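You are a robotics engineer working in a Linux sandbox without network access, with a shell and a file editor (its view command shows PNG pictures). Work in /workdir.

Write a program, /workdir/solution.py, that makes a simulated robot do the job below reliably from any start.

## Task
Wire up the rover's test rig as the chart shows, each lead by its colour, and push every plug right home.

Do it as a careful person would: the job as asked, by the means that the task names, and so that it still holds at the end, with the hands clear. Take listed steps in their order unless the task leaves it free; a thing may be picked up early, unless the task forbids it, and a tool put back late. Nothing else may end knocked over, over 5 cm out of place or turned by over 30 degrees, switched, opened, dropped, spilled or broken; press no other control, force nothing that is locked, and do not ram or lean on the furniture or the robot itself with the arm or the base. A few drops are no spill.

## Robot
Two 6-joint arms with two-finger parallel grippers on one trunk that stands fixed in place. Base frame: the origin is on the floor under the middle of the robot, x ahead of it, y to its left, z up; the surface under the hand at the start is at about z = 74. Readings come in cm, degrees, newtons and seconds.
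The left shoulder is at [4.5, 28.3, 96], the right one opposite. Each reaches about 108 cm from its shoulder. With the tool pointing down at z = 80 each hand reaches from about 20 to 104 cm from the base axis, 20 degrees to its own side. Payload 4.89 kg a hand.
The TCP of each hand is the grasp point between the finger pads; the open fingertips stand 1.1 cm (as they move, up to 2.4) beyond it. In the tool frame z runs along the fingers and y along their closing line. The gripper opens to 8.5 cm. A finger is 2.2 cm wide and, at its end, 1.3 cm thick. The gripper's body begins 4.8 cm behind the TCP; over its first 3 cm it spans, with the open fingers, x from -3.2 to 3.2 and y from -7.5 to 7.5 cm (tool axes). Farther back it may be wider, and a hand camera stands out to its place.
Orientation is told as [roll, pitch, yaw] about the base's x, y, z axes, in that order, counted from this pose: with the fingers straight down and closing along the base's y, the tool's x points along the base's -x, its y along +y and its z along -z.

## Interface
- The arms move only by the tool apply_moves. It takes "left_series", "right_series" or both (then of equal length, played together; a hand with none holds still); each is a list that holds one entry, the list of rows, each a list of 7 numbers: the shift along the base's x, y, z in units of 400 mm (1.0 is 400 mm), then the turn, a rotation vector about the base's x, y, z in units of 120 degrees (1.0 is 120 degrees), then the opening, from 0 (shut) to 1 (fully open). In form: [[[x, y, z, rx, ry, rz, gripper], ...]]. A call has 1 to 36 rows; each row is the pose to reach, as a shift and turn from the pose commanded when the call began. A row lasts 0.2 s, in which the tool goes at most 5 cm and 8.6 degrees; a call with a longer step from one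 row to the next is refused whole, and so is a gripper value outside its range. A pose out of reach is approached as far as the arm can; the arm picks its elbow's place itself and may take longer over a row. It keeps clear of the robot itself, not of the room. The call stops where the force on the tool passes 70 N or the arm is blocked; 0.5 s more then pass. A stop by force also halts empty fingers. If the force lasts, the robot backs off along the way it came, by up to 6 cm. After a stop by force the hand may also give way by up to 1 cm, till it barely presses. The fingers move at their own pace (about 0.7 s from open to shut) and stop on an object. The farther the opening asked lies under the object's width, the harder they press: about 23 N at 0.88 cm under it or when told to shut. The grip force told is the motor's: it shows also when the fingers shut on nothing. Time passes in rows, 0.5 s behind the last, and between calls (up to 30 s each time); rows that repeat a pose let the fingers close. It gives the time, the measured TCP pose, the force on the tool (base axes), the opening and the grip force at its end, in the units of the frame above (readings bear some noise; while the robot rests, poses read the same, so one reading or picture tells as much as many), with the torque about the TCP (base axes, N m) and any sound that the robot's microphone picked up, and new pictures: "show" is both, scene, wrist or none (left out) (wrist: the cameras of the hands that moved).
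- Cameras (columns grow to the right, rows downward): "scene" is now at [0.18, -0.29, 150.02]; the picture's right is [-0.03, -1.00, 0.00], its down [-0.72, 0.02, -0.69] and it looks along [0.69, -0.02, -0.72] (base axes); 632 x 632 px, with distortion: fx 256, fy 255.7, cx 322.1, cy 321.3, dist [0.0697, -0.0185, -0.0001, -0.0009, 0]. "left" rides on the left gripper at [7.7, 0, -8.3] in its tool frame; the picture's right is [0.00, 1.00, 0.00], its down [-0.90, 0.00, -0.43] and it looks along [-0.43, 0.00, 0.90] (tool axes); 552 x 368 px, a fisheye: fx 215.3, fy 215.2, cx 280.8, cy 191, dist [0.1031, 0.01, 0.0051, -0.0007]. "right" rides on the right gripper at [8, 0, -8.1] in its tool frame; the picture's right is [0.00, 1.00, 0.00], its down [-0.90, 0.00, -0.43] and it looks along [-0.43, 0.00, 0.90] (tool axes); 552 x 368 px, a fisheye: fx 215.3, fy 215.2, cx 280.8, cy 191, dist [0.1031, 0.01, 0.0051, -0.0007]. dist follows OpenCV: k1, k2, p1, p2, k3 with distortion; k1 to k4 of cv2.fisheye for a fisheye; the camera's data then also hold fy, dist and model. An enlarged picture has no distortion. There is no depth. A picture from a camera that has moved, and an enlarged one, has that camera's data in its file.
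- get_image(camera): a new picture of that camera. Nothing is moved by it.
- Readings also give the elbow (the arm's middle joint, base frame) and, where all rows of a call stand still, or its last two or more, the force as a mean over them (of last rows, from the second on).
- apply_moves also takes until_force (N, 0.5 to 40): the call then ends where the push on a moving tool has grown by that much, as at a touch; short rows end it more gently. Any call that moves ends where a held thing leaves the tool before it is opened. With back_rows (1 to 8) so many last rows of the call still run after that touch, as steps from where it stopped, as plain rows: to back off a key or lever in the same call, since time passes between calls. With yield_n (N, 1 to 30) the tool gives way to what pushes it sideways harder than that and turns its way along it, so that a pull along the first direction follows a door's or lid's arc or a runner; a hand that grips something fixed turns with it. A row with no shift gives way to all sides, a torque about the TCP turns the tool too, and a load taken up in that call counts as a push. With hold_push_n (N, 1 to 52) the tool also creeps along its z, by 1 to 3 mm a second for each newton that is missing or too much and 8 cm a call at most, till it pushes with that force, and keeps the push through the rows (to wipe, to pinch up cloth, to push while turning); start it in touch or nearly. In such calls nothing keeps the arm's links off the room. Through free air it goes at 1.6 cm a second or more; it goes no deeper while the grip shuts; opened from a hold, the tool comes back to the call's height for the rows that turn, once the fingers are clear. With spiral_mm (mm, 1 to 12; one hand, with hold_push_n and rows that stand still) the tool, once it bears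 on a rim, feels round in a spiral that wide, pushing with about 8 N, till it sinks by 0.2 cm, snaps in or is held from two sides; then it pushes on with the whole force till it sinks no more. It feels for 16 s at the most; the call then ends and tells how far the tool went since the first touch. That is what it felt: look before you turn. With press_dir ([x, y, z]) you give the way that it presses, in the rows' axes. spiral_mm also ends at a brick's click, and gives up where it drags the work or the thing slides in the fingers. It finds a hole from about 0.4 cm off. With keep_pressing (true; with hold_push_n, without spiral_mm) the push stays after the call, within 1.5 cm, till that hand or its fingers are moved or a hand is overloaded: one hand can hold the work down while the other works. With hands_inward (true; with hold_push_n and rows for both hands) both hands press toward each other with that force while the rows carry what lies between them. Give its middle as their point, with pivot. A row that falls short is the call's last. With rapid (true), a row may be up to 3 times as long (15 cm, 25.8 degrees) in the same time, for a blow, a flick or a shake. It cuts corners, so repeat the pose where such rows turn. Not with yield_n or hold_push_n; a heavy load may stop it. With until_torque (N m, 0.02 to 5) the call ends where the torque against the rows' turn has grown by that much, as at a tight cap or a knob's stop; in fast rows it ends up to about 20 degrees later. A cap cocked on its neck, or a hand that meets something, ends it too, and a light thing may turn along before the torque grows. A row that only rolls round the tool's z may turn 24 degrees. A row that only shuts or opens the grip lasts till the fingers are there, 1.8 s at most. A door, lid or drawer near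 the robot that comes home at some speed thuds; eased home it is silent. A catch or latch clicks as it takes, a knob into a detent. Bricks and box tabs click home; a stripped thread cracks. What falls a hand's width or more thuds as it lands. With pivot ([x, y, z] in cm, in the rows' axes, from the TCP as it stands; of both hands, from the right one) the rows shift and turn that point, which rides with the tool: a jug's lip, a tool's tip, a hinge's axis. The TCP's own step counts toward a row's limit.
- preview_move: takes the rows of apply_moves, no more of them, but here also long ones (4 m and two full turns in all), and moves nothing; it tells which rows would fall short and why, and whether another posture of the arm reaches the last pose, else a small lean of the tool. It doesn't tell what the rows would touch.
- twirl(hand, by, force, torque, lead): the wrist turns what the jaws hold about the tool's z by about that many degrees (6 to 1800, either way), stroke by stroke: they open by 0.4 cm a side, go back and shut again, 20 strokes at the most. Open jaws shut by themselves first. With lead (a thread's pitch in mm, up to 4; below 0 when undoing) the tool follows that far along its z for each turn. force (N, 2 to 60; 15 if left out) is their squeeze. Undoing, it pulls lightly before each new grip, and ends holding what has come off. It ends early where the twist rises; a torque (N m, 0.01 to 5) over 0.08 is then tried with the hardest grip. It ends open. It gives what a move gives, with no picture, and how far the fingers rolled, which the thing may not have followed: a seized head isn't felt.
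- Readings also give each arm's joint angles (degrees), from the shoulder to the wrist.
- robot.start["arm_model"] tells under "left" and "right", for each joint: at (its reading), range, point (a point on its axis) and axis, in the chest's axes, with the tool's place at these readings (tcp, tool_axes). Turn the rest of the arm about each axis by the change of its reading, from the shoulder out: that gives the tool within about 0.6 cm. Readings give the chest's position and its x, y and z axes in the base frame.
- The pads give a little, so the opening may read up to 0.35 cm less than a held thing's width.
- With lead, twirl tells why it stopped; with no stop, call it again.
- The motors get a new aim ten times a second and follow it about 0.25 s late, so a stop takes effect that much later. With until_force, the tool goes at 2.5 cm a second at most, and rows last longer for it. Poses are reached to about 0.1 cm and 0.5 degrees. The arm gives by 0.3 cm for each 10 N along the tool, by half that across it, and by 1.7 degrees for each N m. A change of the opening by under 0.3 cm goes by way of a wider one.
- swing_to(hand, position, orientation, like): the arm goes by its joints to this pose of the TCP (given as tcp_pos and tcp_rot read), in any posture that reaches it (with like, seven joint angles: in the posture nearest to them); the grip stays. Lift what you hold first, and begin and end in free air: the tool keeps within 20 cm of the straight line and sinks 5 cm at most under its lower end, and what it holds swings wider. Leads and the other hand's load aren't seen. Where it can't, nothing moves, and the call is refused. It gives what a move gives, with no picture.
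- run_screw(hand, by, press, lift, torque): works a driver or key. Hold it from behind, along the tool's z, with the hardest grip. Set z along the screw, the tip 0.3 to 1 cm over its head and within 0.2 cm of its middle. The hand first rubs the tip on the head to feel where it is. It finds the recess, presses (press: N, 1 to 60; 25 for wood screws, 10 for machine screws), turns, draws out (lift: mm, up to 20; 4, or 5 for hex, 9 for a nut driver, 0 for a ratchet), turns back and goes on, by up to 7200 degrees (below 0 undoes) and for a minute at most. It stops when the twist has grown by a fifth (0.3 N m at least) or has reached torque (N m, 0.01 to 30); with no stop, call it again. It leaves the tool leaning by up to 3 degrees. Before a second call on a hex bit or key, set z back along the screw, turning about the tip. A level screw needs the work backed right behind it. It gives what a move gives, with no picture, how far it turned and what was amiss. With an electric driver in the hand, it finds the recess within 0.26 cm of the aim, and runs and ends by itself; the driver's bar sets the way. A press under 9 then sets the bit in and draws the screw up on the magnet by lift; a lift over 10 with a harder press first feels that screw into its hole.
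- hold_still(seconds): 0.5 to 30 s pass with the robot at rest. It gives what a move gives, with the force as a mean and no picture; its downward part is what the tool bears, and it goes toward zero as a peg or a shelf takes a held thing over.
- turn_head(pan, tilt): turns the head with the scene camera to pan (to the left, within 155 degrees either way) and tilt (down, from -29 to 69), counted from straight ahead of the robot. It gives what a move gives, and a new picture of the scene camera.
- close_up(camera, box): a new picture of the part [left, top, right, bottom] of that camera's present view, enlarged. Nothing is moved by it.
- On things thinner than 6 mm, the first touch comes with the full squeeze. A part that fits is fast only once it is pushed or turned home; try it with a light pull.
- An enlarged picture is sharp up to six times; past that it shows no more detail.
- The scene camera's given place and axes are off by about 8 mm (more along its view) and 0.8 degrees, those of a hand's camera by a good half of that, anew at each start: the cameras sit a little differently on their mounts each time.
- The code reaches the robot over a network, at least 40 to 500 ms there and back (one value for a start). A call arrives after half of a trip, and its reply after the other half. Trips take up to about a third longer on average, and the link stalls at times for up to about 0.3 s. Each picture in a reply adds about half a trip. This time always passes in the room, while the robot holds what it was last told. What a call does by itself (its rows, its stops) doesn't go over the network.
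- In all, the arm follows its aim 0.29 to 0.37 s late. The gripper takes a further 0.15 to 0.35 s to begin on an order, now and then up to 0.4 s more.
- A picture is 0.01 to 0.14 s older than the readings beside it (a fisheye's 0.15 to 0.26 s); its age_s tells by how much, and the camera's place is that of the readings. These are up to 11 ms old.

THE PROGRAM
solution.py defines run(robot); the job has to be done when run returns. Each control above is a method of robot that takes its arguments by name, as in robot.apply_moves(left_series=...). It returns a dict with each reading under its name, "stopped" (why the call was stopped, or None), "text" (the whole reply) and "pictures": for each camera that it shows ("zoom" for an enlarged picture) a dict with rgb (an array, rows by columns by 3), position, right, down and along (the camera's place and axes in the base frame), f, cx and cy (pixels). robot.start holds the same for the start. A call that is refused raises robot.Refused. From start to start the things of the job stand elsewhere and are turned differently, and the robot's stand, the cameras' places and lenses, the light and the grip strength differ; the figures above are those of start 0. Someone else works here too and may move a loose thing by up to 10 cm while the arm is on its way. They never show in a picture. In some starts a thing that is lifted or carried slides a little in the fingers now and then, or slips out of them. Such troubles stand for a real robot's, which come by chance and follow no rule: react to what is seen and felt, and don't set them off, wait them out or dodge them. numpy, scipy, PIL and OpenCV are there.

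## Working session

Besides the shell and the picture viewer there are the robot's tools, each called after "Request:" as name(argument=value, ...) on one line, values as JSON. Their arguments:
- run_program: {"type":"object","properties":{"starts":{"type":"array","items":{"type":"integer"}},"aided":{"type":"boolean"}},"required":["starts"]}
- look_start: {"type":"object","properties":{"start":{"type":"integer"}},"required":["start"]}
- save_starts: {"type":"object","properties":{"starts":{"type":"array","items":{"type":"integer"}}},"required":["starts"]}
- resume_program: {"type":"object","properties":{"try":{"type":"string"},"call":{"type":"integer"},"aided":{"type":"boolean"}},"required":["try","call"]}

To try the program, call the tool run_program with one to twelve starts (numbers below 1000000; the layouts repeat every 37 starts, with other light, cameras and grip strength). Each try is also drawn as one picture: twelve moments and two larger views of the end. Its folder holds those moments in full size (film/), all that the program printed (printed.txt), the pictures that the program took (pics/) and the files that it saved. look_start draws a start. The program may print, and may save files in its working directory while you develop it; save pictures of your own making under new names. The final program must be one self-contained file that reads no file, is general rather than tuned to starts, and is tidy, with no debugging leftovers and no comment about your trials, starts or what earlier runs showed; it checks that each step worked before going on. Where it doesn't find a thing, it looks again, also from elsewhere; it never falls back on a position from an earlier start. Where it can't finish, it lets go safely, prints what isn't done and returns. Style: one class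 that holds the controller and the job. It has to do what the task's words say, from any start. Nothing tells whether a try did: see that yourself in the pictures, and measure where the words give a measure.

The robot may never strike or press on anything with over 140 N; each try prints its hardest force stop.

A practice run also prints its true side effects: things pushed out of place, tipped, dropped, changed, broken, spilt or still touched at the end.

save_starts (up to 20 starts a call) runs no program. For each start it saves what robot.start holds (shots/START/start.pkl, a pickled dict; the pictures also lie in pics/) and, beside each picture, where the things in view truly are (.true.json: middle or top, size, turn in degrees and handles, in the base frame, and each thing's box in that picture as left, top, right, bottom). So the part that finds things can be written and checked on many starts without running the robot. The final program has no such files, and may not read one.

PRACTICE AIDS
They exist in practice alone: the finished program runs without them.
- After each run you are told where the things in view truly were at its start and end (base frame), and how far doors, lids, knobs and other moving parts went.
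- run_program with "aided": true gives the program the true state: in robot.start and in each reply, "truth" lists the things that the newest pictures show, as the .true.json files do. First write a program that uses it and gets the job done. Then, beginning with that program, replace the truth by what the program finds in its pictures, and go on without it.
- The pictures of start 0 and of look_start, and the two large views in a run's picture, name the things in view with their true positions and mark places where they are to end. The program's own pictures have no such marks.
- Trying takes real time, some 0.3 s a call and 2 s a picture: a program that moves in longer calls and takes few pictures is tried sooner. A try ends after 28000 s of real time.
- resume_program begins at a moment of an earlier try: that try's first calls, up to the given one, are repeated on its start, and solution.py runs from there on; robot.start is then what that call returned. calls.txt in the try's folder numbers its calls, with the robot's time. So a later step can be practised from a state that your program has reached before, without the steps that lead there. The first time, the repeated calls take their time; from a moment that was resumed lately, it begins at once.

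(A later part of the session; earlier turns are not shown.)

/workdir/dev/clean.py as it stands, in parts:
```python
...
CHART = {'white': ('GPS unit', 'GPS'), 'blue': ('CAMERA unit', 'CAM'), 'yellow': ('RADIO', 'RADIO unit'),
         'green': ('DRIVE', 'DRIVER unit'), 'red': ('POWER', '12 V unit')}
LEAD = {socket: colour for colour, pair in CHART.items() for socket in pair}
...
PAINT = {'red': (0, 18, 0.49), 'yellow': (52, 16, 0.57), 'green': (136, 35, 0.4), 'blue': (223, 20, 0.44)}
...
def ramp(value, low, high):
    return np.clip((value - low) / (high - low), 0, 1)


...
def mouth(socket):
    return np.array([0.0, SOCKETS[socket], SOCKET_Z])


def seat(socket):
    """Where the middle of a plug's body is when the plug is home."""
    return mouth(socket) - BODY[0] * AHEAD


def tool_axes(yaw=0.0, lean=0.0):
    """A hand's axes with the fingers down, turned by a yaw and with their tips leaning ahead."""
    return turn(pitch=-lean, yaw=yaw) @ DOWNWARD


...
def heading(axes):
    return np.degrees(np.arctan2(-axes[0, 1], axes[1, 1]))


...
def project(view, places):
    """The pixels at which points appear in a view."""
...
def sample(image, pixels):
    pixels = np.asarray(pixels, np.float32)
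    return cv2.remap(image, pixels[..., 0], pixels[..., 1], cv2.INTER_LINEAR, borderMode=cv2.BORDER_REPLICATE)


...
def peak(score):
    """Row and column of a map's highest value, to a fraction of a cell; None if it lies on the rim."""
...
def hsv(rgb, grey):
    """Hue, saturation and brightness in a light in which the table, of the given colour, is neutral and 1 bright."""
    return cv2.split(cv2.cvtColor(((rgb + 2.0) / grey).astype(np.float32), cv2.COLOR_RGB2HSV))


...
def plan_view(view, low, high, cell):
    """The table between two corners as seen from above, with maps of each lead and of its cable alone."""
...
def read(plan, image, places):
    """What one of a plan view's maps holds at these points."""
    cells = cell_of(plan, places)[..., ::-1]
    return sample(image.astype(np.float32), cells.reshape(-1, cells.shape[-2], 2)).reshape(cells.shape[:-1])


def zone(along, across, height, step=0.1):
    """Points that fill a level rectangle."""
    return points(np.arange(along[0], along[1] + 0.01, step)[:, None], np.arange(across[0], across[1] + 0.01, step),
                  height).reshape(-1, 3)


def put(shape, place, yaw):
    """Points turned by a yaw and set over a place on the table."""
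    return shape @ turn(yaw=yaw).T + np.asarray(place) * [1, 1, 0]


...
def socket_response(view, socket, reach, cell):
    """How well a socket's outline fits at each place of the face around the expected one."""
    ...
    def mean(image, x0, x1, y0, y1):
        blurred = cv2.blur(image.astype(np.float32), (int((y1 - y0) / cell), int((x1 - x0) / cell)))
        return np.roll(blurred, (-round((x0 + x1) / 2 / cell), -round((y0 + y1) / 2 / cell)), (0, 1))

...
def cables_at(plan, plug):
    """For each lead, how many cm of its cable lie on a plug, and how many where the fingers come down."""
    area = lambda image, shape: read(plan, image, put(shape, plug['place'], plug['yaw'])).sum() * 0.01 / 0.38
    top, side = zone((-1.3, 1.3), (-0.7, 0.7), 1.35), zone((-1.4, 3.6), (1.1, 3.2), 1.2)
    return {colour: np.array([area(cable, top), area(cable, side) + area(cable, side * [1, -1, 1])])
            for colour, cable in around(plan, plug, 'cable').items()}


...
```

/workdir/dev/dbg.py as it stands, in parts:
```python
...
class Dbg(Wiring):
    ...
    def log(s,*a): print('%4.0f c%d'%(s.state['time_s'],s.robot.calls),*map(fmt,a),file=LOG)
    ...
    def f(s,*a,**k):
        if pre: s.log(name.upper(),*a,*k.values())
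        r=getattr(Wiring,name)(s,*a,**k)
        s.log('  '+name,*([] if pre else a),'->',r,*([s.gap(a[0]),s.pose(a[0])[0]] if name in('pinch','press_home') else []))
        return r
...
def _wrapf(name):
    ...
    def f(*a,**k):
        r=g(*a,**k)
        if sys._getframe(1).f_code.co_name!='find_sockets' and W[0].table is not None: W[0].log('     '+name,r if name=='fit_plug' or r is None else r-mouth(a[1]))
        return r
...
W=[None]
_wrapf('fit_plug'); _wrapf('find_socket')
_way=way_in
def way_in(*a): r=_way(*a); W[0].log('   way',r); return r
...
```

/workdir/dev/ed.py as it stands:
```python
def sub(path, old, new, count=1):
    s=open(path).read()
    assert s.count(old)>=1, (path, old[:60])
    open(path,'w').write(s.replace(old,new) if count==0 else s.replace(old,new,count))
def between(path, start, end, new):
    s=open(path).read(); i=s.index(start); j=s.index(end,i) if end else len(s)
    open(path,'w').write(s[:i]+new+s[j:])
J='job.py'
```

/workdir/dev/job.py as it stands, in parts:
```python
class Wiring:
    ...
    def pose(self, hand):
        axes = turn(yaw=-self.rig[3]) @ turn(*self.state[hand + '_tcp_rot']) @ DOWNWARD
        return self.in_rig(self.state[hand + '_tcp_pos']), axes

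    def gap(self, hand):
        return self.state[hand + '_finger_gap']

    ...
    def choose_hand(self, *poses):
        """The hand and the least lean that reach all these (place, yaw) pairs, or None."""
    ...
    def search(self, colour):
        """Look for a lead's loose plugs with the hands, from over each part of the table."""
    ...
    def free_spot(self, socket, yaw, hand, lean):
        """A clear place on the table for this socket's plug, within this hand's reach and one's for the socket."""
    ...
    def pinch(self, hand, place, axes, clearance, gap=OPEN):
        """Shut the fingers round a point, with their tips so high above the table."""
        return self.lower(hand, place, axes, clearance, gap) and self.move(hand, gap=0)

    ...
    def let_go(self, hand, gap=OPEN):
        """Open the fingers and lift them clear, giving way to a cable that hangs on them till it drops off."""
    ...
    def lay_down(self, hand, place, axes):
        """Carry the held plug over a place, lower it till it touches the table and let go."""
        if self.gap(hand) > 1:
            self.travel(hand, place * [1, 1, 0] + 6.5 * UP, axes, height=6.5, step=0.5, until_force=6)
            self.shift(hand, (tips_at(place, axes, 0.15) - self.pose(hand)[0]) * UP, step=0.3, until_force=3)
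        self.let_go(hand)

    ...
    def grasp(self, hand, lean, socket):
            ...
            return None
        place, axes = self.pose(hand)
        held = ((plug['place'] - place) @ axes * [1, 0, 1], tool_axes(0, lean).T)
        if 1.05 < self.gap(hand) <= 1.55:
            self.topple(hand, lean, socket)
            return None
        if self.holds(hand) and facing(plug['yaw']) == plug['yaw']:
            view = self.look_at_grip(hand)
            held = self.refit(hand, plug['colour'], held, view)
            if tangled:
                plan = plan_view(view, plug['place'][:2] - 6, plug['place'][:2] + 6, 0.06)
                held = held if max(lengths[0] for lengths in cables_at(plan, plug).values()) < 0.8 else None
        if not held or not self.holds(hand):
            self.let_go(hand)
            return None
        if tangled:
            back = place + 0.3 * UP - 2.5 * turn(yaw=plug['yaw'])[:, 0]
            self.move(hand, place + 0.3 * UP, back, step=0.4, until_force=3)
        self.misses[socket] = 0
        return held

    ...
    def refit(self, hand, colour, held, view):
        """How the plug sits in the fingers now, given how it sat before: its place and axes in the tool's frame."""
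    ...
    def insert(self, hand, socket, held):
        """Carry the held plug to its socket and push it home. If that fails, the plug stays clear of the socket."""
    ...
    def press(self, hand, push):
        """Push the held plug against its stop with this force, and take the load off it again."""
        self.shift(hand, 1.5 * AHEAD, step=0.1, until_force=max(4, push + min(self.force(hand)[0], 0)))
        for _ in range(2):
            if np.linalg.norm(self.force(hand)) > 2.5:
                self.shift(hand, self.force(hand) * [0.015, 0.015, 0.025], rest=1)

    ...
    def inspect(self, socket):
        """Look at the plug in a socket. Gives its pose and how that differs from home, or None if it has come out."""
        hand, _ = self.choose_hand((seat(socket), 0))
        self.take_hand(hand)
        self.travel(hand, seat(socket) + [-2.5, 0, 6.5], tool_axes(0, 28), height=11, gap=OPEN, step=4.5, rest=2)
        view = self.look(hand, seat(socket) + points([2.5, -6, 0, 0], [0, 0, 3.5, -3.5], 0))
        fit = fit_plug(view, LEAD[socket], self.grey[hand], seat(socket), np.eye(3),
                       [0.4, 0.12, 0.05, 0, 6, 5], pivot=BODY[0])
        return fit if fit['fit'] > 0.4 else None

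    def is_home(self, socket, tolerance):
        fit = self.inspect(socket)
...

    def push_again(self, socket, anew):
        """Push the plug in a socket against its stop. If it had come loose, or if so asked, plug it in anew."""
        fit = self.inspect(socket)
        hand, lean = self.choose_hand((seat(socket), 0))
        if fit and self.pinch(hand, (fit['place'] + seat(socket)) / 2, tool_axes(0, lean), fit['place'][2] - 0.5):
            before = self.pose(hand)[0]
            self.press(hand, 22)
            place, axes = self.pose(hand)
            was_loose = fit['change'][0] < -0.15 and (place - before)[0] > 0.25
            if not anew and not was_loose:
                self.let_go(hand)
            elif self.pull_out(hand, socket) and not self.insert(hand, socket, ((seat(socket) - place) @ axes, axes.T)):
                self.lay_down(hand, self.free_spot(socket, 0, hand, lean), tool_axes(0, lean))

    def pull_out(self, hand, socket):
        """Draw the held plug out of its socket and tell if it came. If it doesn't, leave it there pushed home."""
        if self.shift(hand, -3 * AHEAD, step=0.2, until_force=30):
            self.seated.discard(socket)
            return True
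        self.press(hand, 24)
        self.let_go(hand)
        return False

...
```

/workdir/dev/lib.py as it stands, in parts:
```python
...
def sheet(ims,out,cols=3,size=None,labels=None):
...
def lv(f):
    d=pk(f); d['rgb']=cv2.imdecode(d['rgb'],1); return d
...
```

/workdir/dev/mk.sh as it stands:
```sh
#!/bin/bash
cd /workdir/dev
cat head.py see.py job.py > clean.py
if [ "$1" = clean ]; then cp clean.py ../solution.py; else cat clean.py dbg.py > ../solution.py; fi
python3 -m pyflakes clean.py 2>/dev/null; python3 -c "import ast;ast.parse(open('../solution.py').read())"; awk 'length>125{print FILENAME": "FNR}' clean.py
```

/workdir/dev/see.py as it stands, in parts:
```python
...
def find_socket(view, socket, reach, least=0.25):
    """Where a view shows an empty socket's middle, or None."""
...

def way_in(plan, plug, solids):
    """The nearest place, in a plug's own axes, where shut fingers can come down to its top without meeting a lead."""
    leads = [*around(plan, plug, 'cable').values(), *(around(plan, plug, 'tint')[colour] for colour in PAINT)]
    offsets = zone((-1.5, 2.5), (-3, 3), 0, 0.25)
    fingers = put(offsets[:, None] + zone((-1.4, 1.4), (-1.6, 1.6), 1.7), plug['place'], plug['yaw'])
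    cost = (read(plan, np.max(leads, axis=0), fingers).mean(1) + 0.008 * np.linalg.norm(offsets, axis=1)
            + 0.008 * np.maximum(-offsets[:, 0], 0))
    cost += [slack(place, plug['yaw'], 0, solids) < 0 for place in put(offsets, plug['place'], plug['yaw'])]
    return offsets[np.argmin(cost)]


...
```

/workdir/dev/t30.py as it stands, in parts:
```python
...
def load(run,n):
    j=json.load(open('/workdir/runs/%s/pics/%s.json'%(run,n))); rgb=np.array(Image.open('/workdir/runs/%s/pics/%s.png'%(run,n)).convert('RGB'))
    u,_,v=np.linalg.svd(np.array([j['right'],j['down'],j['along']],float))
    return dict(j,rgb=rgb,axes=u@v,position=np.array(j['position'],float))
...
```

View /workdir/dev/o.png

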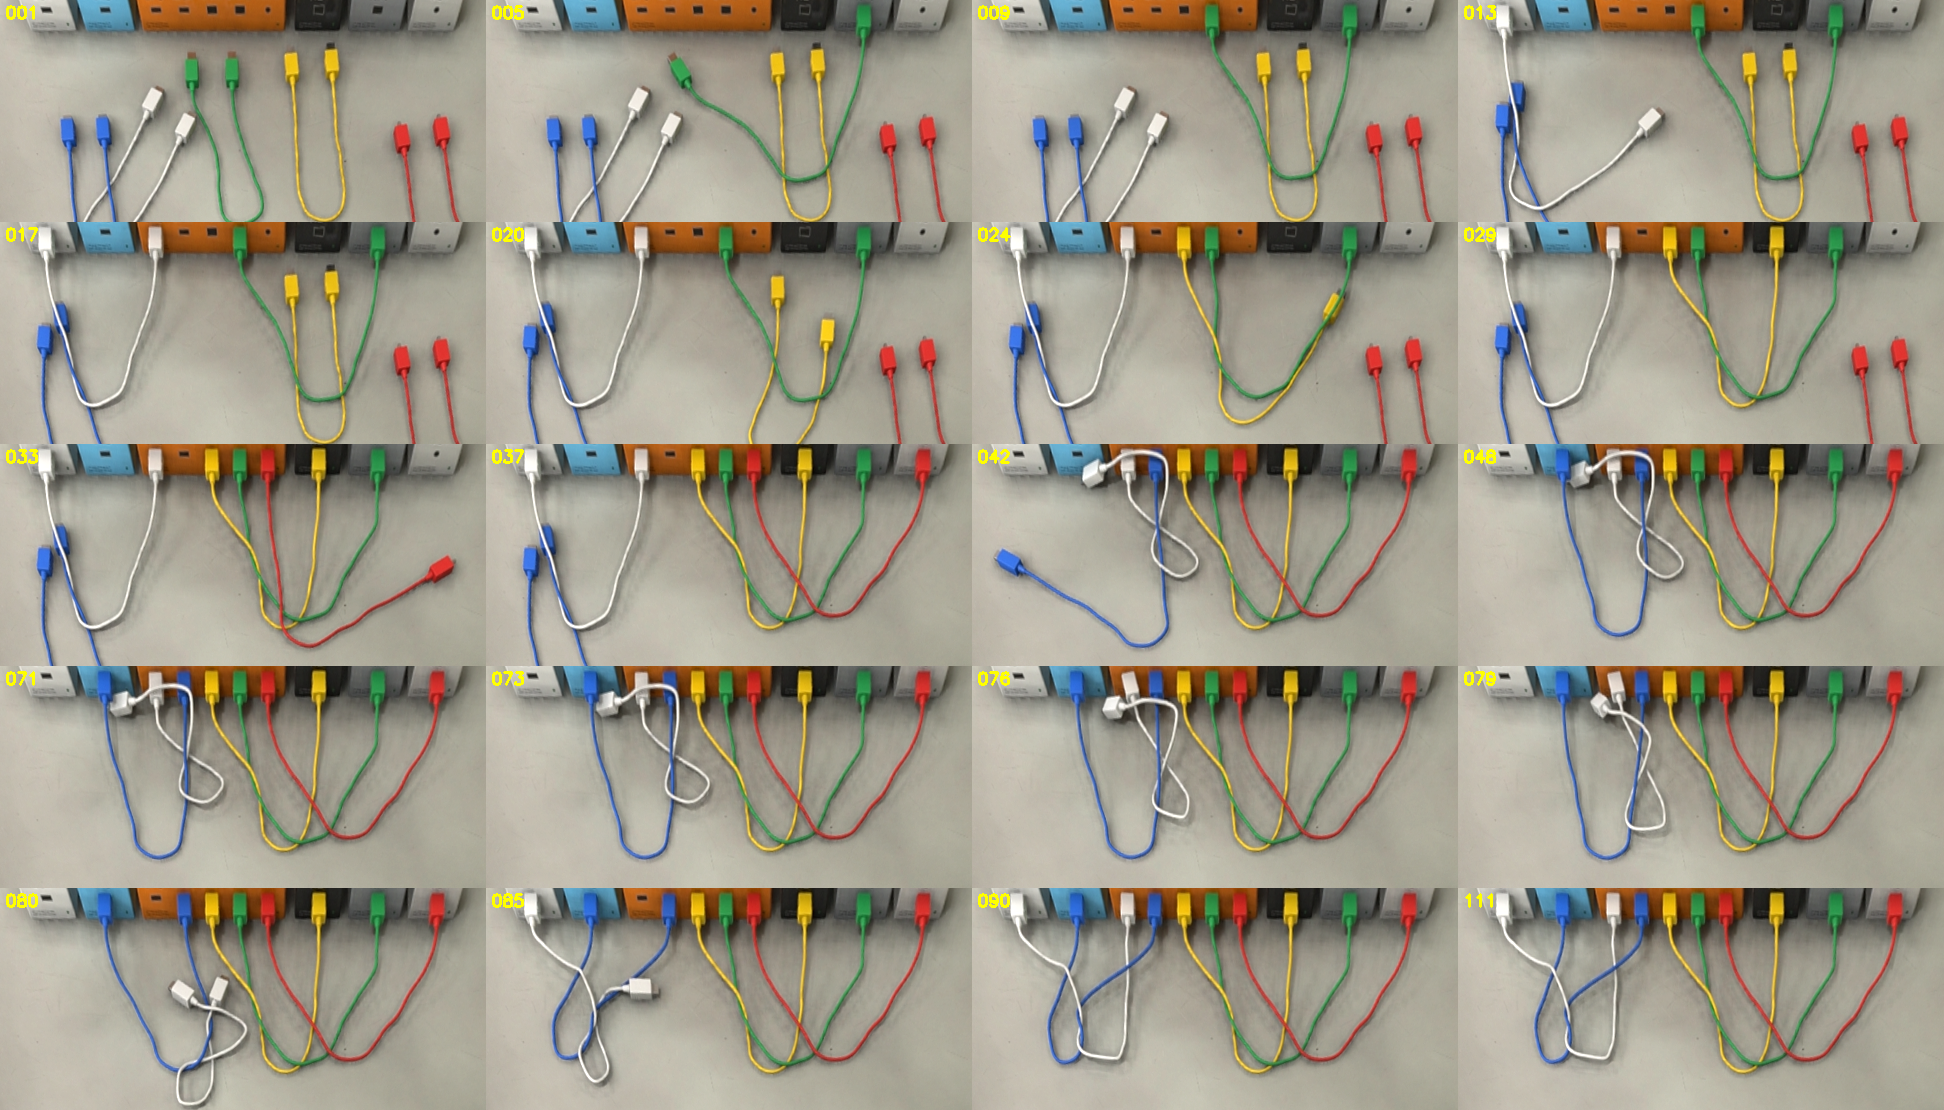

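```bash
cd /workdir/dev; sed -n '/pic 37 survey/,/pic 50 /p' ../runs/040_start4449/log.txt | grep -v "survey [0-9]" | cut -c1-200 | head -70; cat > t54.py <<'E'
exec(open('/workdir/dev/tl.py').read())
import glob
F=[glob.glob('/workdir/runs/%s/%03d_*.pkl'%(sys.argv[1],int(k)))[0] for k in sys.argv[2:]]
sheet([cv2.resize(lv(f)['rgb'],(480,320)) for f in F],'/workdir/dev/o.png',cols=3,labels=[f.split('/')[-1] for f in F])
E
python3 t54.py 040_start4449 38 39 40 41 43 49
```

```text
 505 c239    pic 37 survey
 505 c239 PLAN (CAM) b[-9.5 21.5] y9 s0.68 {risk:0.41 room:-0.28}
 509 c241    pic 38 hover
 509 c241      fit_plug fit0.59 [-0.01 -0.01 -0.   -0.    0.    0.22]
 509 c241   hover left 0 b[-9.55 21.33] y6 s0.59 err[ 0.04 -0.   -0.11] tyaw7 tilt90 {blue:[0.   0.12] white:[1.92 0.  ]} hem grip [-0.12 -0.    0.  ] -3.78 -0.23
 509 c241    way along 0.75
 509 c241 PLOUGH left 0 CAM
 518 c246    pic 39 plough
 518 c246      fit_plug fit0.76 [ 0.05  0.    0.   -0.   -0.    0.53]
 518 c246   plough -> True
 521 c248   pinch left [-9.63 21.33  0.65] R[0.  0.  6.7] 0.48 -> True 1.81 [-9.75 21.38  2.96]
 521 c249    pic 40 grasp
 521 c249      fit_plug fit0.73 [-0.   -0.04  0.    0.    0.    0.  ]
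 521 c249      fit_plug fit0.74 [ 0.02 -0.04 -0.01 -0.    1.63 -0.  ]
 521 c249   refit ([-0.25 -0.04  2.3 ] R[0. 0. 0.]) err[ 0.08 -0.07 -0.11] tyaw7 tilt90
 532 c251      mv l {until_force:6} ([-6.42  8.3   6.8 ] R[-0.1 -0.1  1.5]) F [-0.3  0.6  0.3] gap 1.81 None heard: pop
 537 c254    pic 41 insert
 537 c254      fit_plug fit0.58 [-0.01  0.04 -0.   -0.   -0.    0.  ]
 537 c254      fit_plug fit0.60 [ 0.05  0.02 -0.08  0.    2.78  0.  ]
 537 c254   refit ([-0.25  0.    2.3 ] R[ 0.  0. -0.]) err[ 0.07  0.04 -0.02] tyaw-0 tilt90
 537 c254      find_socket [0.   0.02 0.  ]
 546 c260      mv l {until_force:16} ([-1.6   3.77  5.13] R[ 0.2  0.5 -0. ]) F [-12.2    1.82   0.1 ] gap 1.81 None heard: snap
 548 c261      mv l {until_force:7.80} ([-1.61  3.78  5.13] R[ 0.1  0.4 -0.1]) F [-2.5  1.2 -0.5] gap 1.81 stopped in row 4 (left hand): the force on the tool changed by as much as was asked; the comm
 550 c263   press_home left -> True 1.81 [-1.62  3.79  5.11]
 558 c265   fetch -> True
 561 c267    pic 42 survey
 561 c267 INSPECT CAM
 565 c269    pic 43 inspect
 565 c269      fit_plug fit0.69 [ 0.11 -0.    0.    0.    0.75 -0.3 ]
 565 c269   inspect -> fit0.69 [ 0.11 -0.    0.    0.    0.75 -0.3 ]
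 565 c269 INSPECT GPS unit
 569 c271    pic 44 inspect
 569 c271      fit_plug fit0.55 [-0.64  0.2   0.05 -0.   24.1  -3.09]
 569 c271   inspect -> fit0.55 [-0.64  0.2   0.05 -0.   24.1  -3.09]
 569 c271 PLAN (CAMERA unit) b[-12.62  24.62] y60 s0.87 {risk:0.00 room:4.74}
 573 c273    pic 45 hover
 573 c273      fit_plug fit0.68 [ 0.06  0.02 -0.    0.   -0.    0.3 ]
 573 c273   hover left 0 b[-12.65  24.58] y60 s0.68 err[-0.04  0.   -0.01] tyaw61 tilt90 {}  grip [-0.12 -0.    0.  ] 60.30 4.76
 582 c277      mv l {until_force:4} ([-12.8   24.72   2.45] R[-0.1 -0.1 60. ]) F [0.2 0.2 0.6] gap 2.56 stopped in row 7 (left hand): the force on the tool changed by as much as was asked; the command
 583 c278   pinch left [-12.71  24.48   0.65] R[ 0.   0.  60.3] 0.14 -> True 1.79 [-12.81  24.72   2.48]
 583 c279    pic 46 grasp
 583 c279      fit_plug fit0.86 [ 0.06  0.01 -0.   -0.    0.   -0.  ]
 583 c279      fit_plug fit0.86 [ 0.03  0.01  0.05  0.    1.07 -0.  ]
 583 c279   refit ([-0.01  0.01  1.83] R[0. 0. 0.]) err[ 0.    0.07 -0.11] tyaw60 tilt90
 598 c286    pic 47 insert
 598 c286      fit_plug fit0.79 [ 0.07 -0.03  0.   -0.    0.   -0.  ]
 598 c286      fit_plug fit0.84 [ 0.08 -0.03 -0.03  0.    2.71  0.  ]
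 598 c286   refit ([-0.09 -0.02  1.83] R[-0.  0.  0.]) err[ 0.1  -0.03 -0.01] tyaw-0 tilt90
 598 c286      find_socket [0.   0.   0.01]
 603 c288      mv l {until_force:16} ([-1.51 14.5   4.65] R[ 0.1  0.6 -0.1]) F [-8.6   0.22  0.1 ] gap 1.79 None heard: snap
 604 c289      mv l {until_force:11.40} ([-1.44 14.47  4.63] R[ 0.1  0.4 -0.1]) F [ 0.3  0.1 -0.7] gap 1.79 stopped in row 4 (left hand): the force on the tool changed by as much as was asked; the com
 604 c289   press_home left -> True 1.79 [-1.44 14.47  4.63]
 612 c291   fetch -> True
 616 c293    pic 48 survey
 616 c293 INSPECT CAM
 621 c295    pic 49 inspect
 621 c295      fit_plug fit0.71 [ 0.05 -0.01 -0.   -0.    0.9  -0.19]
 621 c295   inspect -> fit0.71 [ 0.05 -0.01 -0.   -0.    0.9  -0.19]
 621 c295 INSPECT GPS unit
 625 c297    pic 50 inspect
```

View /workdir/dev/o.png

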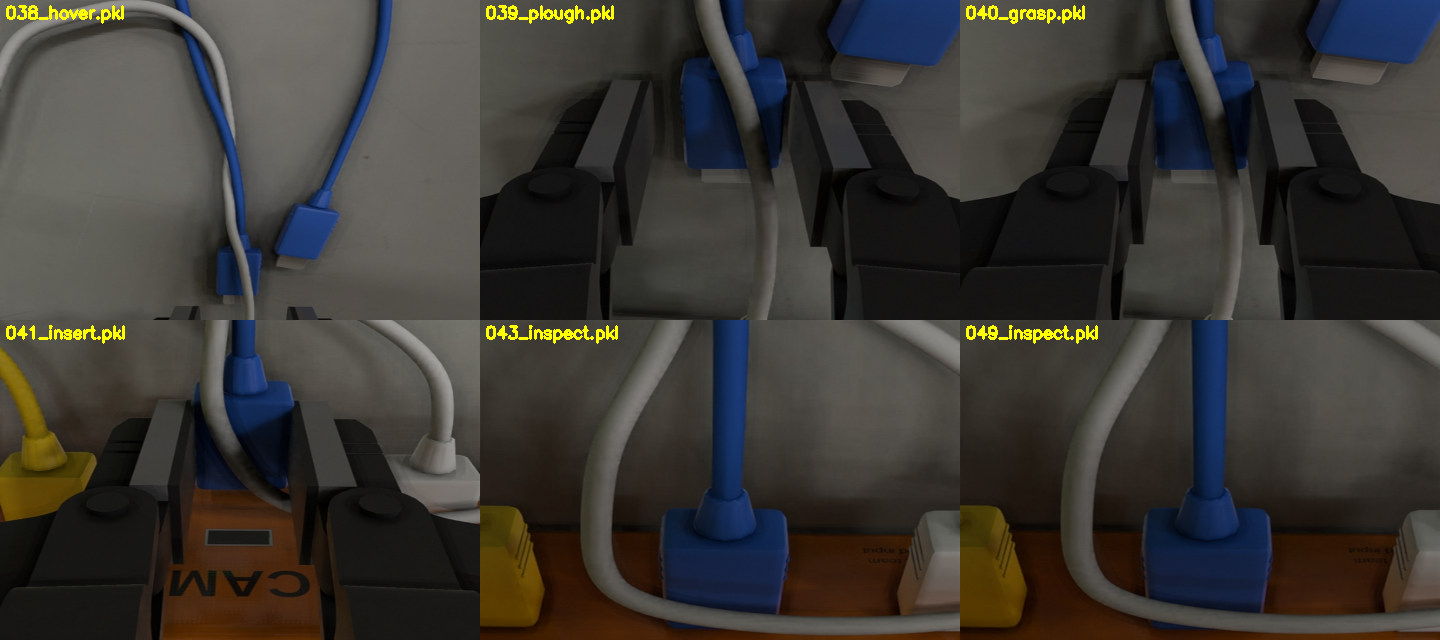

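```bash
cd /workdir/dev; cat tl.py; nproc; cat > t55.py <<'E'
exec(open('/workdir/dev/tl.py').read())
import glob,re
from multiprocessing import Pool
def one(log):
    d=log[:-8]; L=open(log).read().split('\n'); out=[]
    for i,l in enumerate(L):
        m=re.search(r'pic (\d+) inspect',l)
        if not m: continue
        sock=[x for x in L[:i] if ' INSPECT ' in x][-1].split('INSPECT ')[1].strip()
        v=lv('%s/%03d_inspect.pkl'%(d,int(m.group(1))))
        T=[t for t in v['plugs'] if t['colour']==LEAD[sock]]
        off=min([np.linalg.norm(t['place']-seat(sock)) for t in T],default=-1)
        s=socket_response(v,sock,0.3,0.02)
        out.append((d[14:],m.group(1),sock,round(off,2),round(float(s.max()),2),peak(s) is not None,L[i+1].split('fit_plug')[-1]))
    return out
logs=[f for f in sorted(glob.glob('/workdir/runs/0[234]*/log.txt')) if int(f[14:17])>=25]
R=sum(Pool(4).map(one,logs),[])
print(len(R),np.percentile([r[4] for r in R],[50,90,99,99.9]))
for r in R:
    if r[4]>0.2 or not 0<=r[3]<0.45 or float(r[6].split()[0][3:])<0.5: print(*r)
E
timeout 560 python3 t55.py | cut -c1-170 | tail -40; python3 t54.py 040_start4449 44 50 51
```

```text
import sys; sys.path.insert(0,'/workdir/dev')
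from lib import pk,lv,files,sheet
exec(open('/workdir/dev/head.py').read()); exec(open('/workdir/dev/see.py').read())
np.set_printoptions(precision=2,suppress=True,linewidth=200)
def old(f):
    v=lv(f); rig=v['rig']-[0,0,2.9,0]; w=from_rig(v,rig); R=turn(yaw=rig[3])
    w['plugs']=[]
    for t in v['truth'] or []:
        if t['name'].endswith(' plug'):
            c=t['name'].split()[0]; y=t['yaw']+90
            w['plugs'].append(dict(colour=c,yaw=y-rig[3],place=(np.array(t['centre'])+turn(yaw=y)[:,0]*(0.5-TIP[c]/2)-rig[:3])@R,t=t))
    w['tcp']={h:((p-rig[:3])@R,R.T@A) for h,(p,A) in v['tcp'].items()}
    return w
RGB={'white':(255,255,255),'blue':(60,110,255),'yellow':(255,230,0),'green':(0,220,60),'red':(255,40,40)}
def tintim(plan): return np.clip(sum(plan['tint'][c][...,None]*np.array(RGB[c]) for c in RGB),0,255).astype(np.uint8)
def drawplug(im,plan,p,col=(255,0,255),k=1):
    R=turn(yaw=p['yaw']); q=cell_of(plan,p['place']+np.array([[-1.5,-.9,.65],[1.5,-.9,.65],[2.3,0,.65],[1.5,.9,.65],[-1.5,.9,.65]])@R.T)
    cv2.polylines(im,[np.int32(np.round(((q[:,::-1]+.5)*k-.5)*16))],True,col,1,cv2.LINE_AA,4)
def drawfit(v,p,col=(255,0,255),gain=1.5):
    im=np.clip(v['rgb']*gain,0,255).astype(np.uint8); e=plug_edges(); A=p['axes']
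    core=p['place']+e[:,:3]@A.T; n=np.cross(e[:,3:6]@A.T,core-v['position']); n*=(np.sign((n*(e[:,6:9]@A.T)).sum(-1))/np.linalg.norm(n,axis=-1))[:,None]
    for q in project(v,core+n*e[:,9:]): cv2.circle(im,tuple(np.int32(q*16)),24,col,-1,cv2.LINE_AA,4)
    return im
2
2393 [0.04 0.11 0.14 1.12]
027_start81 60 CAM 0.46 0.36 True  fit0.83 [-0.38  0.08 -0.04  0.   -2.49 -7.63]
027_start82 54 RADIO 0.69 0.45 True  fit0.94 [-0.68 -0.1  -0.06  0.   -0.89  8.79]
027_start91 90 RADIO 0.2 0.25 True  fit0.96 [-0.27 -0.03 -0.01  0.    0.9   4.56]
028_start91 64 RADIO 0.31 0.24 True  fit0.95 [-0.27 -0.03 -0.01  0.    0.59  5.48]
033_start31 2 GPS 10.42 1.03 True  fit0.25 [-0.35  0.04 -0.01  0.   -0.48 -0.21]
033_start31 3 GPS unit 0.69 0.26 True  fit0.81 [ -0.54   0.11   0.    -0.     1.55 -12.96]
033_start31 7 GPS unit 0.69 0.3 False  fit0.82 [ -0.55   0.11   0.01   0.     0.9  -13.19]
033_start31 11 GPS unit 0.69 0.29 False  fit0.79 [ -0.49   0.07   0.02   0.     0.65 -13.57]
033_start31 18 GPS unit 0.69 0.28 True  fit0.80 [ -0.57   0.09   0.02   0.     0.96 -14.11]
033_start31 23 GPS unit 0.69 0.31 False  fit0.83 [ -0.51   0.04  -0.    -0.     0.23 -10.5 ]
033_start31 29 GPS unit 0.96 0.51 True  fit0.58 [-0.45 -0.23 -0.01 -0.    7.88  7.74]
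034_start290 99 GPS unit 0.46 0.11 False  fit0.88 [-0.34  0.02 -0.02  0.    1.96 11.95]
040_start4449 43 CAM 0.05 0.21 True  fit0.69 [ 0.11 -0.    0.    0.    0.75 -0.3 ]
040_start4449 44 GPS unit 9.85 1.18 True  fit0.55 [-0.64  0.2   0.05 -0.   24.1  -3.09]
040_start4449 49 CAM 0.05 0.25 True  fit0.71 [ 0.05 -0.01 -0.   -0.    0.9  -0.19]
040_start4449 50 GPS unit 9.95 1.2 True  fit0.54 [ -0.47   0.04  -0.07   0.    22.44 -10.08]
040_start4449 51 GPS unit 9.95 1.17 True  fit0.54 [-0.69  0.14  0.06 -0.   23.85 -9.7 ]
```

View /workdir/dev/o.png

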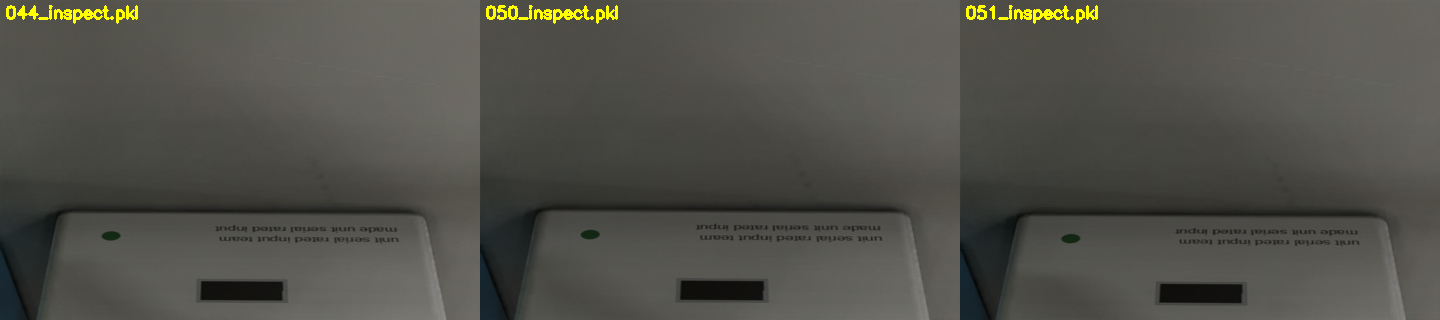

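```bash
cd /workdir/dev; cat > t56.py <<'E'
exec(open('/workdir/dev/tl.py').read())
import glob,re,pickle
from multiprocessing import Pool
def one(log):
    d=log[:-8]; L=open(log).read().split('\n'); out=[]
    for i,l in enumerate(L):
        m=re.search(r'pic (\d+) grasp',l)
        if not m: continue
        f='%s/%03d_grasp.pkl'%(d,int(m.group(1))); v=lv(f)
        if not v['plugs']: continue
        tcp=v['tcp'][v['camera']][0]
        t=min(v['plugs'],key=lambda t:np.linalg.norm((t['place']-tcp)[:2]))
        if np.linalg.norm((t['place']-tcp)[:2])>1.5: continue
        tang=any('rush ->' in x or 'lough ->' in x for x in L[i-4:i])
        top=put(zone((-1.3,1.3),(-0.7,0.7),1.35),t['place'],t['yaw'])
        h,s,val=hsv(sample(v['rgb'],project(v,top[None])),v['grey'][v['camera']])
        if t['colour']=='white': own=ramp(s,.45,.25)
        else:
            mid,spread,half=PAINT[t['colour']]
            own=ramp(abs((h-mid+180)%360-180),spread+10,spread)*ramp(s,half-.25,half-.1)
        plan=plan_view(v,t['place'][:2]-6,t['place'][:2]+6,0.06)
        old=max(x[0] for x in cables_at(plan,t).values())
        out.append((f,t['colour'],tang,float((1-own).mean()),float(old),float(np.median(val))))
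    return out
logs=[f for f in sorted(glob.glob('/workdir/runs/0[234]*/log.txt')) if int(f[14:17])>=23]
R=sum(Pool(2).map(one,logs),[]); pickle.dump(R,open('cover.pkl','wb'))
for tang in (False,True):
    for c in CHART:
        A=[r[3] for r in R if r[2]==tang and r[1]==c]; print(tang,c,len(A),np.percentile(A,[50,90,99,100]))
for r in sorted(R,key=lambda r:-max(r[3],r[4]/6))[:30]: print(r[0][14:],*r[1:3],np.array(r[3:]))
E
timeout 570 python3 t56.py
```

```text
False white 239 [0.   0.02 0.26 0.39]
False blue 151 [0.   0.   0.01 0.01]
False yellow 134 [0.   0.   0.07 0.21]
False green 230 [0.   0.   0.06 0.11]
False red 240 [0.   0.   0.   0.29]
True white 48 [0.   0.01 0.02 0.03]
True blue 128 [0.   0.   0.25 0.28]
True yellow 150 [0.   0.   0.29 0.33]
True green 63 [0.   0.   0.03 0.04]
True red 51 [0. 0. 0. 0.]
024_start87/079_grasp.pkl red False [0.29 2.8  1.36]
034_start142/039_grasp.pkl yellow True [0.27 2.62 0.66]
037_start1124/025_grasp.pkl yellow True [0.23 2.36 0.8 ]
029_start226/013_grasp.pkl white False [0.39 0.   0.62]
024_start87/092_grasp.pkl red False [0.24 2.18 1.43]
025_start125/029_grasp.pkl yellow True [0.22 2.16 0.85]
040_start4471/065_grasp.pkl yellow False [0.21 2.15 0.82]
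023_start87/119_grasp.pkl yellow True [0.33 0.4  0.73]
025_start125/025_grasp.pkl yellow True [0.19 1.89 1.  ]
023_start87/123_grasp.pkl yellow True [0.31 0.16 0.74]
023_start115/013_grasp.pkl white False [0.3  0.01 0.61]
036_start1114/013_grasp.pkl white False [0.29 0.   0.61]
036_start1119/040_grasp.pkl blue True [0.28 1.   0.59]
040_start4449/040_grasp.pkl blue True [0.27 0.83 0.46]
024_start115/013_grasp.pkl white False [0.23 0.   0.78]
040_start4466/010_grasp.pkl white False [0.22 0.   0.71]
023_start123/152_grasp.pkl yellow True [0.13 1.3  0.85]
023_start123/144_grasp.pkl yellow True [0.13 1.28 0.72]
038_start1136/010_grasp.pkl white False [0.2  0.   0.66]
029_start232/041_grasp.pkl blue True [0.19 0.   0.51]
023_start120/205_grasp.pkl blue True [0.1  1.01 0.6 ]
027_start91/043_grasp.pkl yellow True [0.12 0.46 1.28]
039_start3356/010_grasp.pkl white False [0.12 0.   0.77]
023_start120/188_grasp.pkl green False [0.11 0.2  0.59]
027_start91/055_grasp.pkl yellow True [0.11 0.14 0.97]
035_start1247/010_grasp.pkl white False [0.08 0.   0.85]
027_start81/049_grasp.pkl white False [0.08 0.   0.79]
040_start4545/033_grasp.pkl green False [0.08 0.   0.72]
025_start113/025_grasp.pkl yellow False [0.08 0.44 0.72]
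029_start223/007_grasp.pkl white False [0.07 0.   0.75]
```

```bash
cd /workdir/dev; cat > t57.py <<'E'
exec(open('/workdir/dev/tl.py').read())
F=['/workdir/runs/%s_grasp.pkl'%k for k in '029_start226/013 023_start115/013 036_start1114/013 040_start4466/010 023_start87/119 029_start232/041 027_start91/043 023_start120/188 040_start4471/065 024_start87/079 040_start4545/033 023_start123/152'.split()]
sheet([cv2.resize(lv(f)['rgb'],(360,240)) for f in F],'/workdir/dev/o.png',cols=4,labels=[f[14:-10] for f in F])
E
python3 t57.py
```

```text
(no output)
```

View /workdir/dev/o.png

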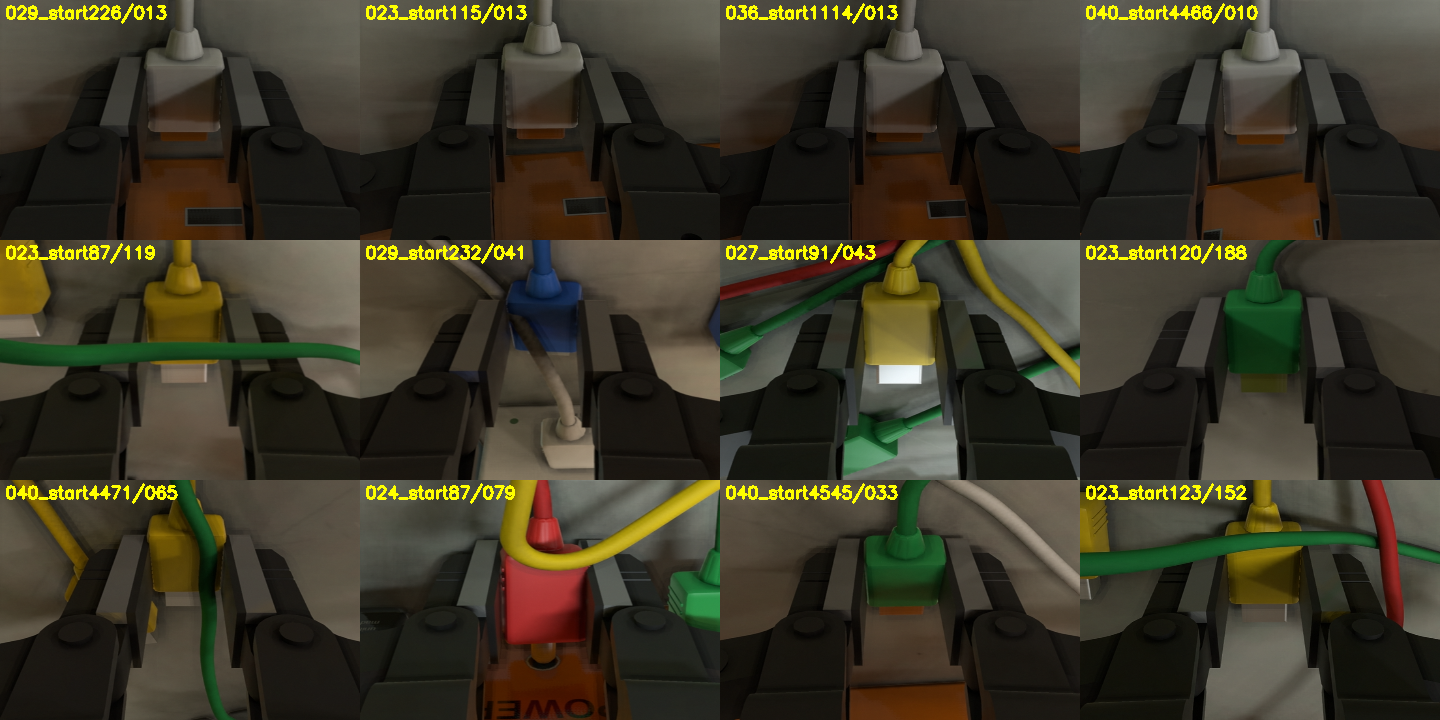

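```bash
cd /workdir/dev; python3 - <<'E'
exec(open('ed.py').read())
sub('see.py','''def way_in(plan, plug, solids):''','''def under_cable(view, grey, plug):
    """Whether a close view shows a cable on a plug. A white one in the fingers' shade only shows as a lack of colour."""
    plan = plan_view(view, plug['place'][:2] - 6, plug['place'][:2] + 6, 0.06)
    top = put(zone((-1.3, 1.3), (-0.7, 0.7), 1.35), plug['place'], plug['yaw'])
    _, saturation, _ = hsv(sample(view['rgb'], project(view, top[None])), grey)
    pale = plug['colour'] != 'white' and (saturation < 0.3).mean() > 0.13
    return pale or max(lengths[0] for lengths in cables_at(plan, plug).values()) > 0.8


def way_in(plan, plug, solids):''')
sub(J,'''            held = self.refit(hand, plug['colour'], held, view)
            if tangled:
                plan = plan_view(view, plug['place'][:2] - 6, plug['place'][:2] + 6, 0.06)
                held = held if max(lengths[0] for lengths in cables_at(plan, plug).values()) < 0.8 else None
''','''            gripped = dict(plug, place=place + axes @ held[0], yaw=heading(axes))
            burdened = tangled and under_cable(view, self.grey[hand], gripped)
            held = None if burdened else self.refit(hand, plug['colour'], held, view)
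''')
sub(J,'''        return fit if fit['fit'] > 0.4 else None

    def is_home''','''        return fit if fit['fit'] > 0.4 and find_socket(view, socket, 0.3, 0.7) is None else None

    def is_home''')
between(J,"    def push_again(","    def pull_out(",'''    def push_again(self, socket, anew):
        """Push the plug in a socket against its stop. If it had come loose, or if so asked, plug it in anew."""
        fit = self.inspect(socket)
        hand, lean = self.choose_hand((seat(socket), 0))
        if not fit or not self.pinch(hand, (fit['place'] + seat(socket)) / 2, tool_axes(0, lean), fit['place'][2] - 0.5):
            return
        before = self.pose(hand)[0]
        if self.gap(hand) > 1:
            self.press(hand, 22)
        else:
            self.seated.discard(socket)
        place, axes = self.pose(hand)
        was_loose = fit['change'][0] < -0.15 and (place - before)[0] > 0.25
        if socket not in self.seated or not (anew or was_loose):
            self.let_go(hand)
        elif self.pull_out(hand, socket) and not self.insert(hand, socket, ((seat(socket) - place) @ axes, axes.T)):
            self.lay_down(hand, self.free_spot(socket, 0, hand, lean), tool_axes(0, lean))

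''')
E
cat > t58.py <<'E'
exec(open('/workdir/dev/tl.py').read())
import glob,re,pickle
from multiprocessing import Pool
R=[r for r in pickle.load(open('cover.pkl','rb')) if r[1]!='white']
def one(r):
    v=lv(r[0]); place,axes=v['tcp'][v['camera']]
    t=min(v['plugs'],key=lambda t:np.linalg.norm((t['place']-place)[:2]))
    p=dict(t,place=place+axes@((t['place']-place)@axes*[1,0,1]),yaw=heading(axes))
    top=put(zone((-1.3,1.3),(-0.7,0.7),1.35),p['place'],p['yaw'])
    s=hsv(sample(v['rgb'],project(v,top[None])),v['grey'][v['camera']])[1]
    return (r[0][14:-10],r[1],r[2],round(r[3],2),round(r[4],2),round(float((s<.3).mean()),2),round(float((s<.36).mean()),2))
O=Pool(2).map(one,R)
for o in sorted(O,key=lambda o:-o[-1])[:14]: print(*o)
E
python3 t58.py; grep -h "pinch .* 2\.[34][0-9] -> " ../runs/0[234]*/log.txt | grep -o -- "-> .* \[" | awk '{print $2, ($3<1)?"empty":($3<1.55)?"thin":($3<1.9)?"ok":"wide"}' | sort | uniq -c
```

```text
036_start1119/040 blue True 0.28 1.0 0.26 0.28
040_start4449/040 blue True 0.27 0.83 0.28 0.28
035_start1247/020 green True 0.0 0.0 0.0 0.22
029_start232/041 blue True 0.19 0.0 0.19 0.19
038_start1136/019 green True 0.0 0.0 0.02 0.18
039_start3356/022 green True 0.0 0.0 0.01 0.15
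027_start91/043 yellow True 0.12 0.46 0.11 0.11
027_start91/055 yellow True 0.11 0.14 0.09 0.1
034_start105/035 green True 0.0 0.0 0.01 0.1
036_start1114/021 green False 0.0 0.0 0.0 0.1
023_start87/034 green False 0.06 0.21 0.07 0.07
025_start113/025 yellow False 0.08 0.44 0.07 0.07
034_start179/024 green False 0.05 0.0 0.05 0.06
040_start4545/026 green False 0.05 0.0 0.05 0.05
      1 False ok
     11 False wide
   1600 True ok
      1 True wide
```

```bash
cd /workdir/dev; python3 - <<'E'
exec(open('ed.py').read())
sub('see.py',"(saturation < 0.3).mean() > 0.13","(saturation < 0.28).mean() > 0.14")
sub(J,'''        before = self.pose(hand)[0]
        if self.gap(hand) > 1:
            self.press(hand, 22)
        else:
            self.seated.discard(socket)
        place, axes = self.pose(hand)
        was_loose = fit['change'][0] < -0.15 and (place - before)[0] > 0.25
        if socket not in self.seated or not (anew or was_loose):
''','''        if self.gap(hand) < 1:
            self.seated.discard(socket)
            self.let_go(hand)
            return
        before = self.pose(hand)[0]
        self.press(hand, 22)
        place, axes = self.pose(hand)
        was_loose = fit['change'][0] < -0.15 and (place - before)[0] > 0.25
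        if not anew and not was_loose:
''')
sub('dbg.py',"_way=way_in","_uc=under_cable\ndef under_cable(*a): r=_uc(*a); W[0].log('   under_cable',r); return r\n_way=way_in")
sub('dbg.py',"W[0].log('     '+name,r if name=='fit_plug' or r is None else r-mouth(a[1]))","W[0].log('     '+name+'?'*(sys._getframe(1).f_code.co_name=='inspect' and name=='find_socket'),r if name=='fit_plug' or r is None else r-mouth(a[1]))")
E
sed -i 's/(s<.3).mean()/(s<.28).mean()/' t58.py; python3 t58.py | head -8; ./mk.sh; for f in head see job dbg; do cp $f.py ${f}_v15.py; done; python3 -c "print([ (n, n%37) for n in (5559,5596,5633,5670,5581,5618,5553,5560,5564,5567,5575,5571)])"
```

```text
036_start1119/040 blue True 0.28 1.0 0.26 0.28
040_start4449/040 blue True 0.27 0.83 0.27 0.28
035_start1247/020 green True 0.0 0.0 0.0 0.22
029_start232/041 blue True 0.19 0.0 0.18 0.19
038_start1136/019 green True 0.0 0.0 0.0 0.18
039_start3356/022 green True 0.0 0.0 0.0 0.15
027_start91/043 yellow True 0.12 0.46 0.11 0.11
027_start91/055 yellow True 0.11 0.14 0.09 0.1
[(5559, 9), (5596, 9), (5633, 9), (5670, 9), (5581, 31), (5618, 31), (5553, 3), (5560, 10), (5564, 14), (5567, 17), (5575, 25), (5571, 21)]
```

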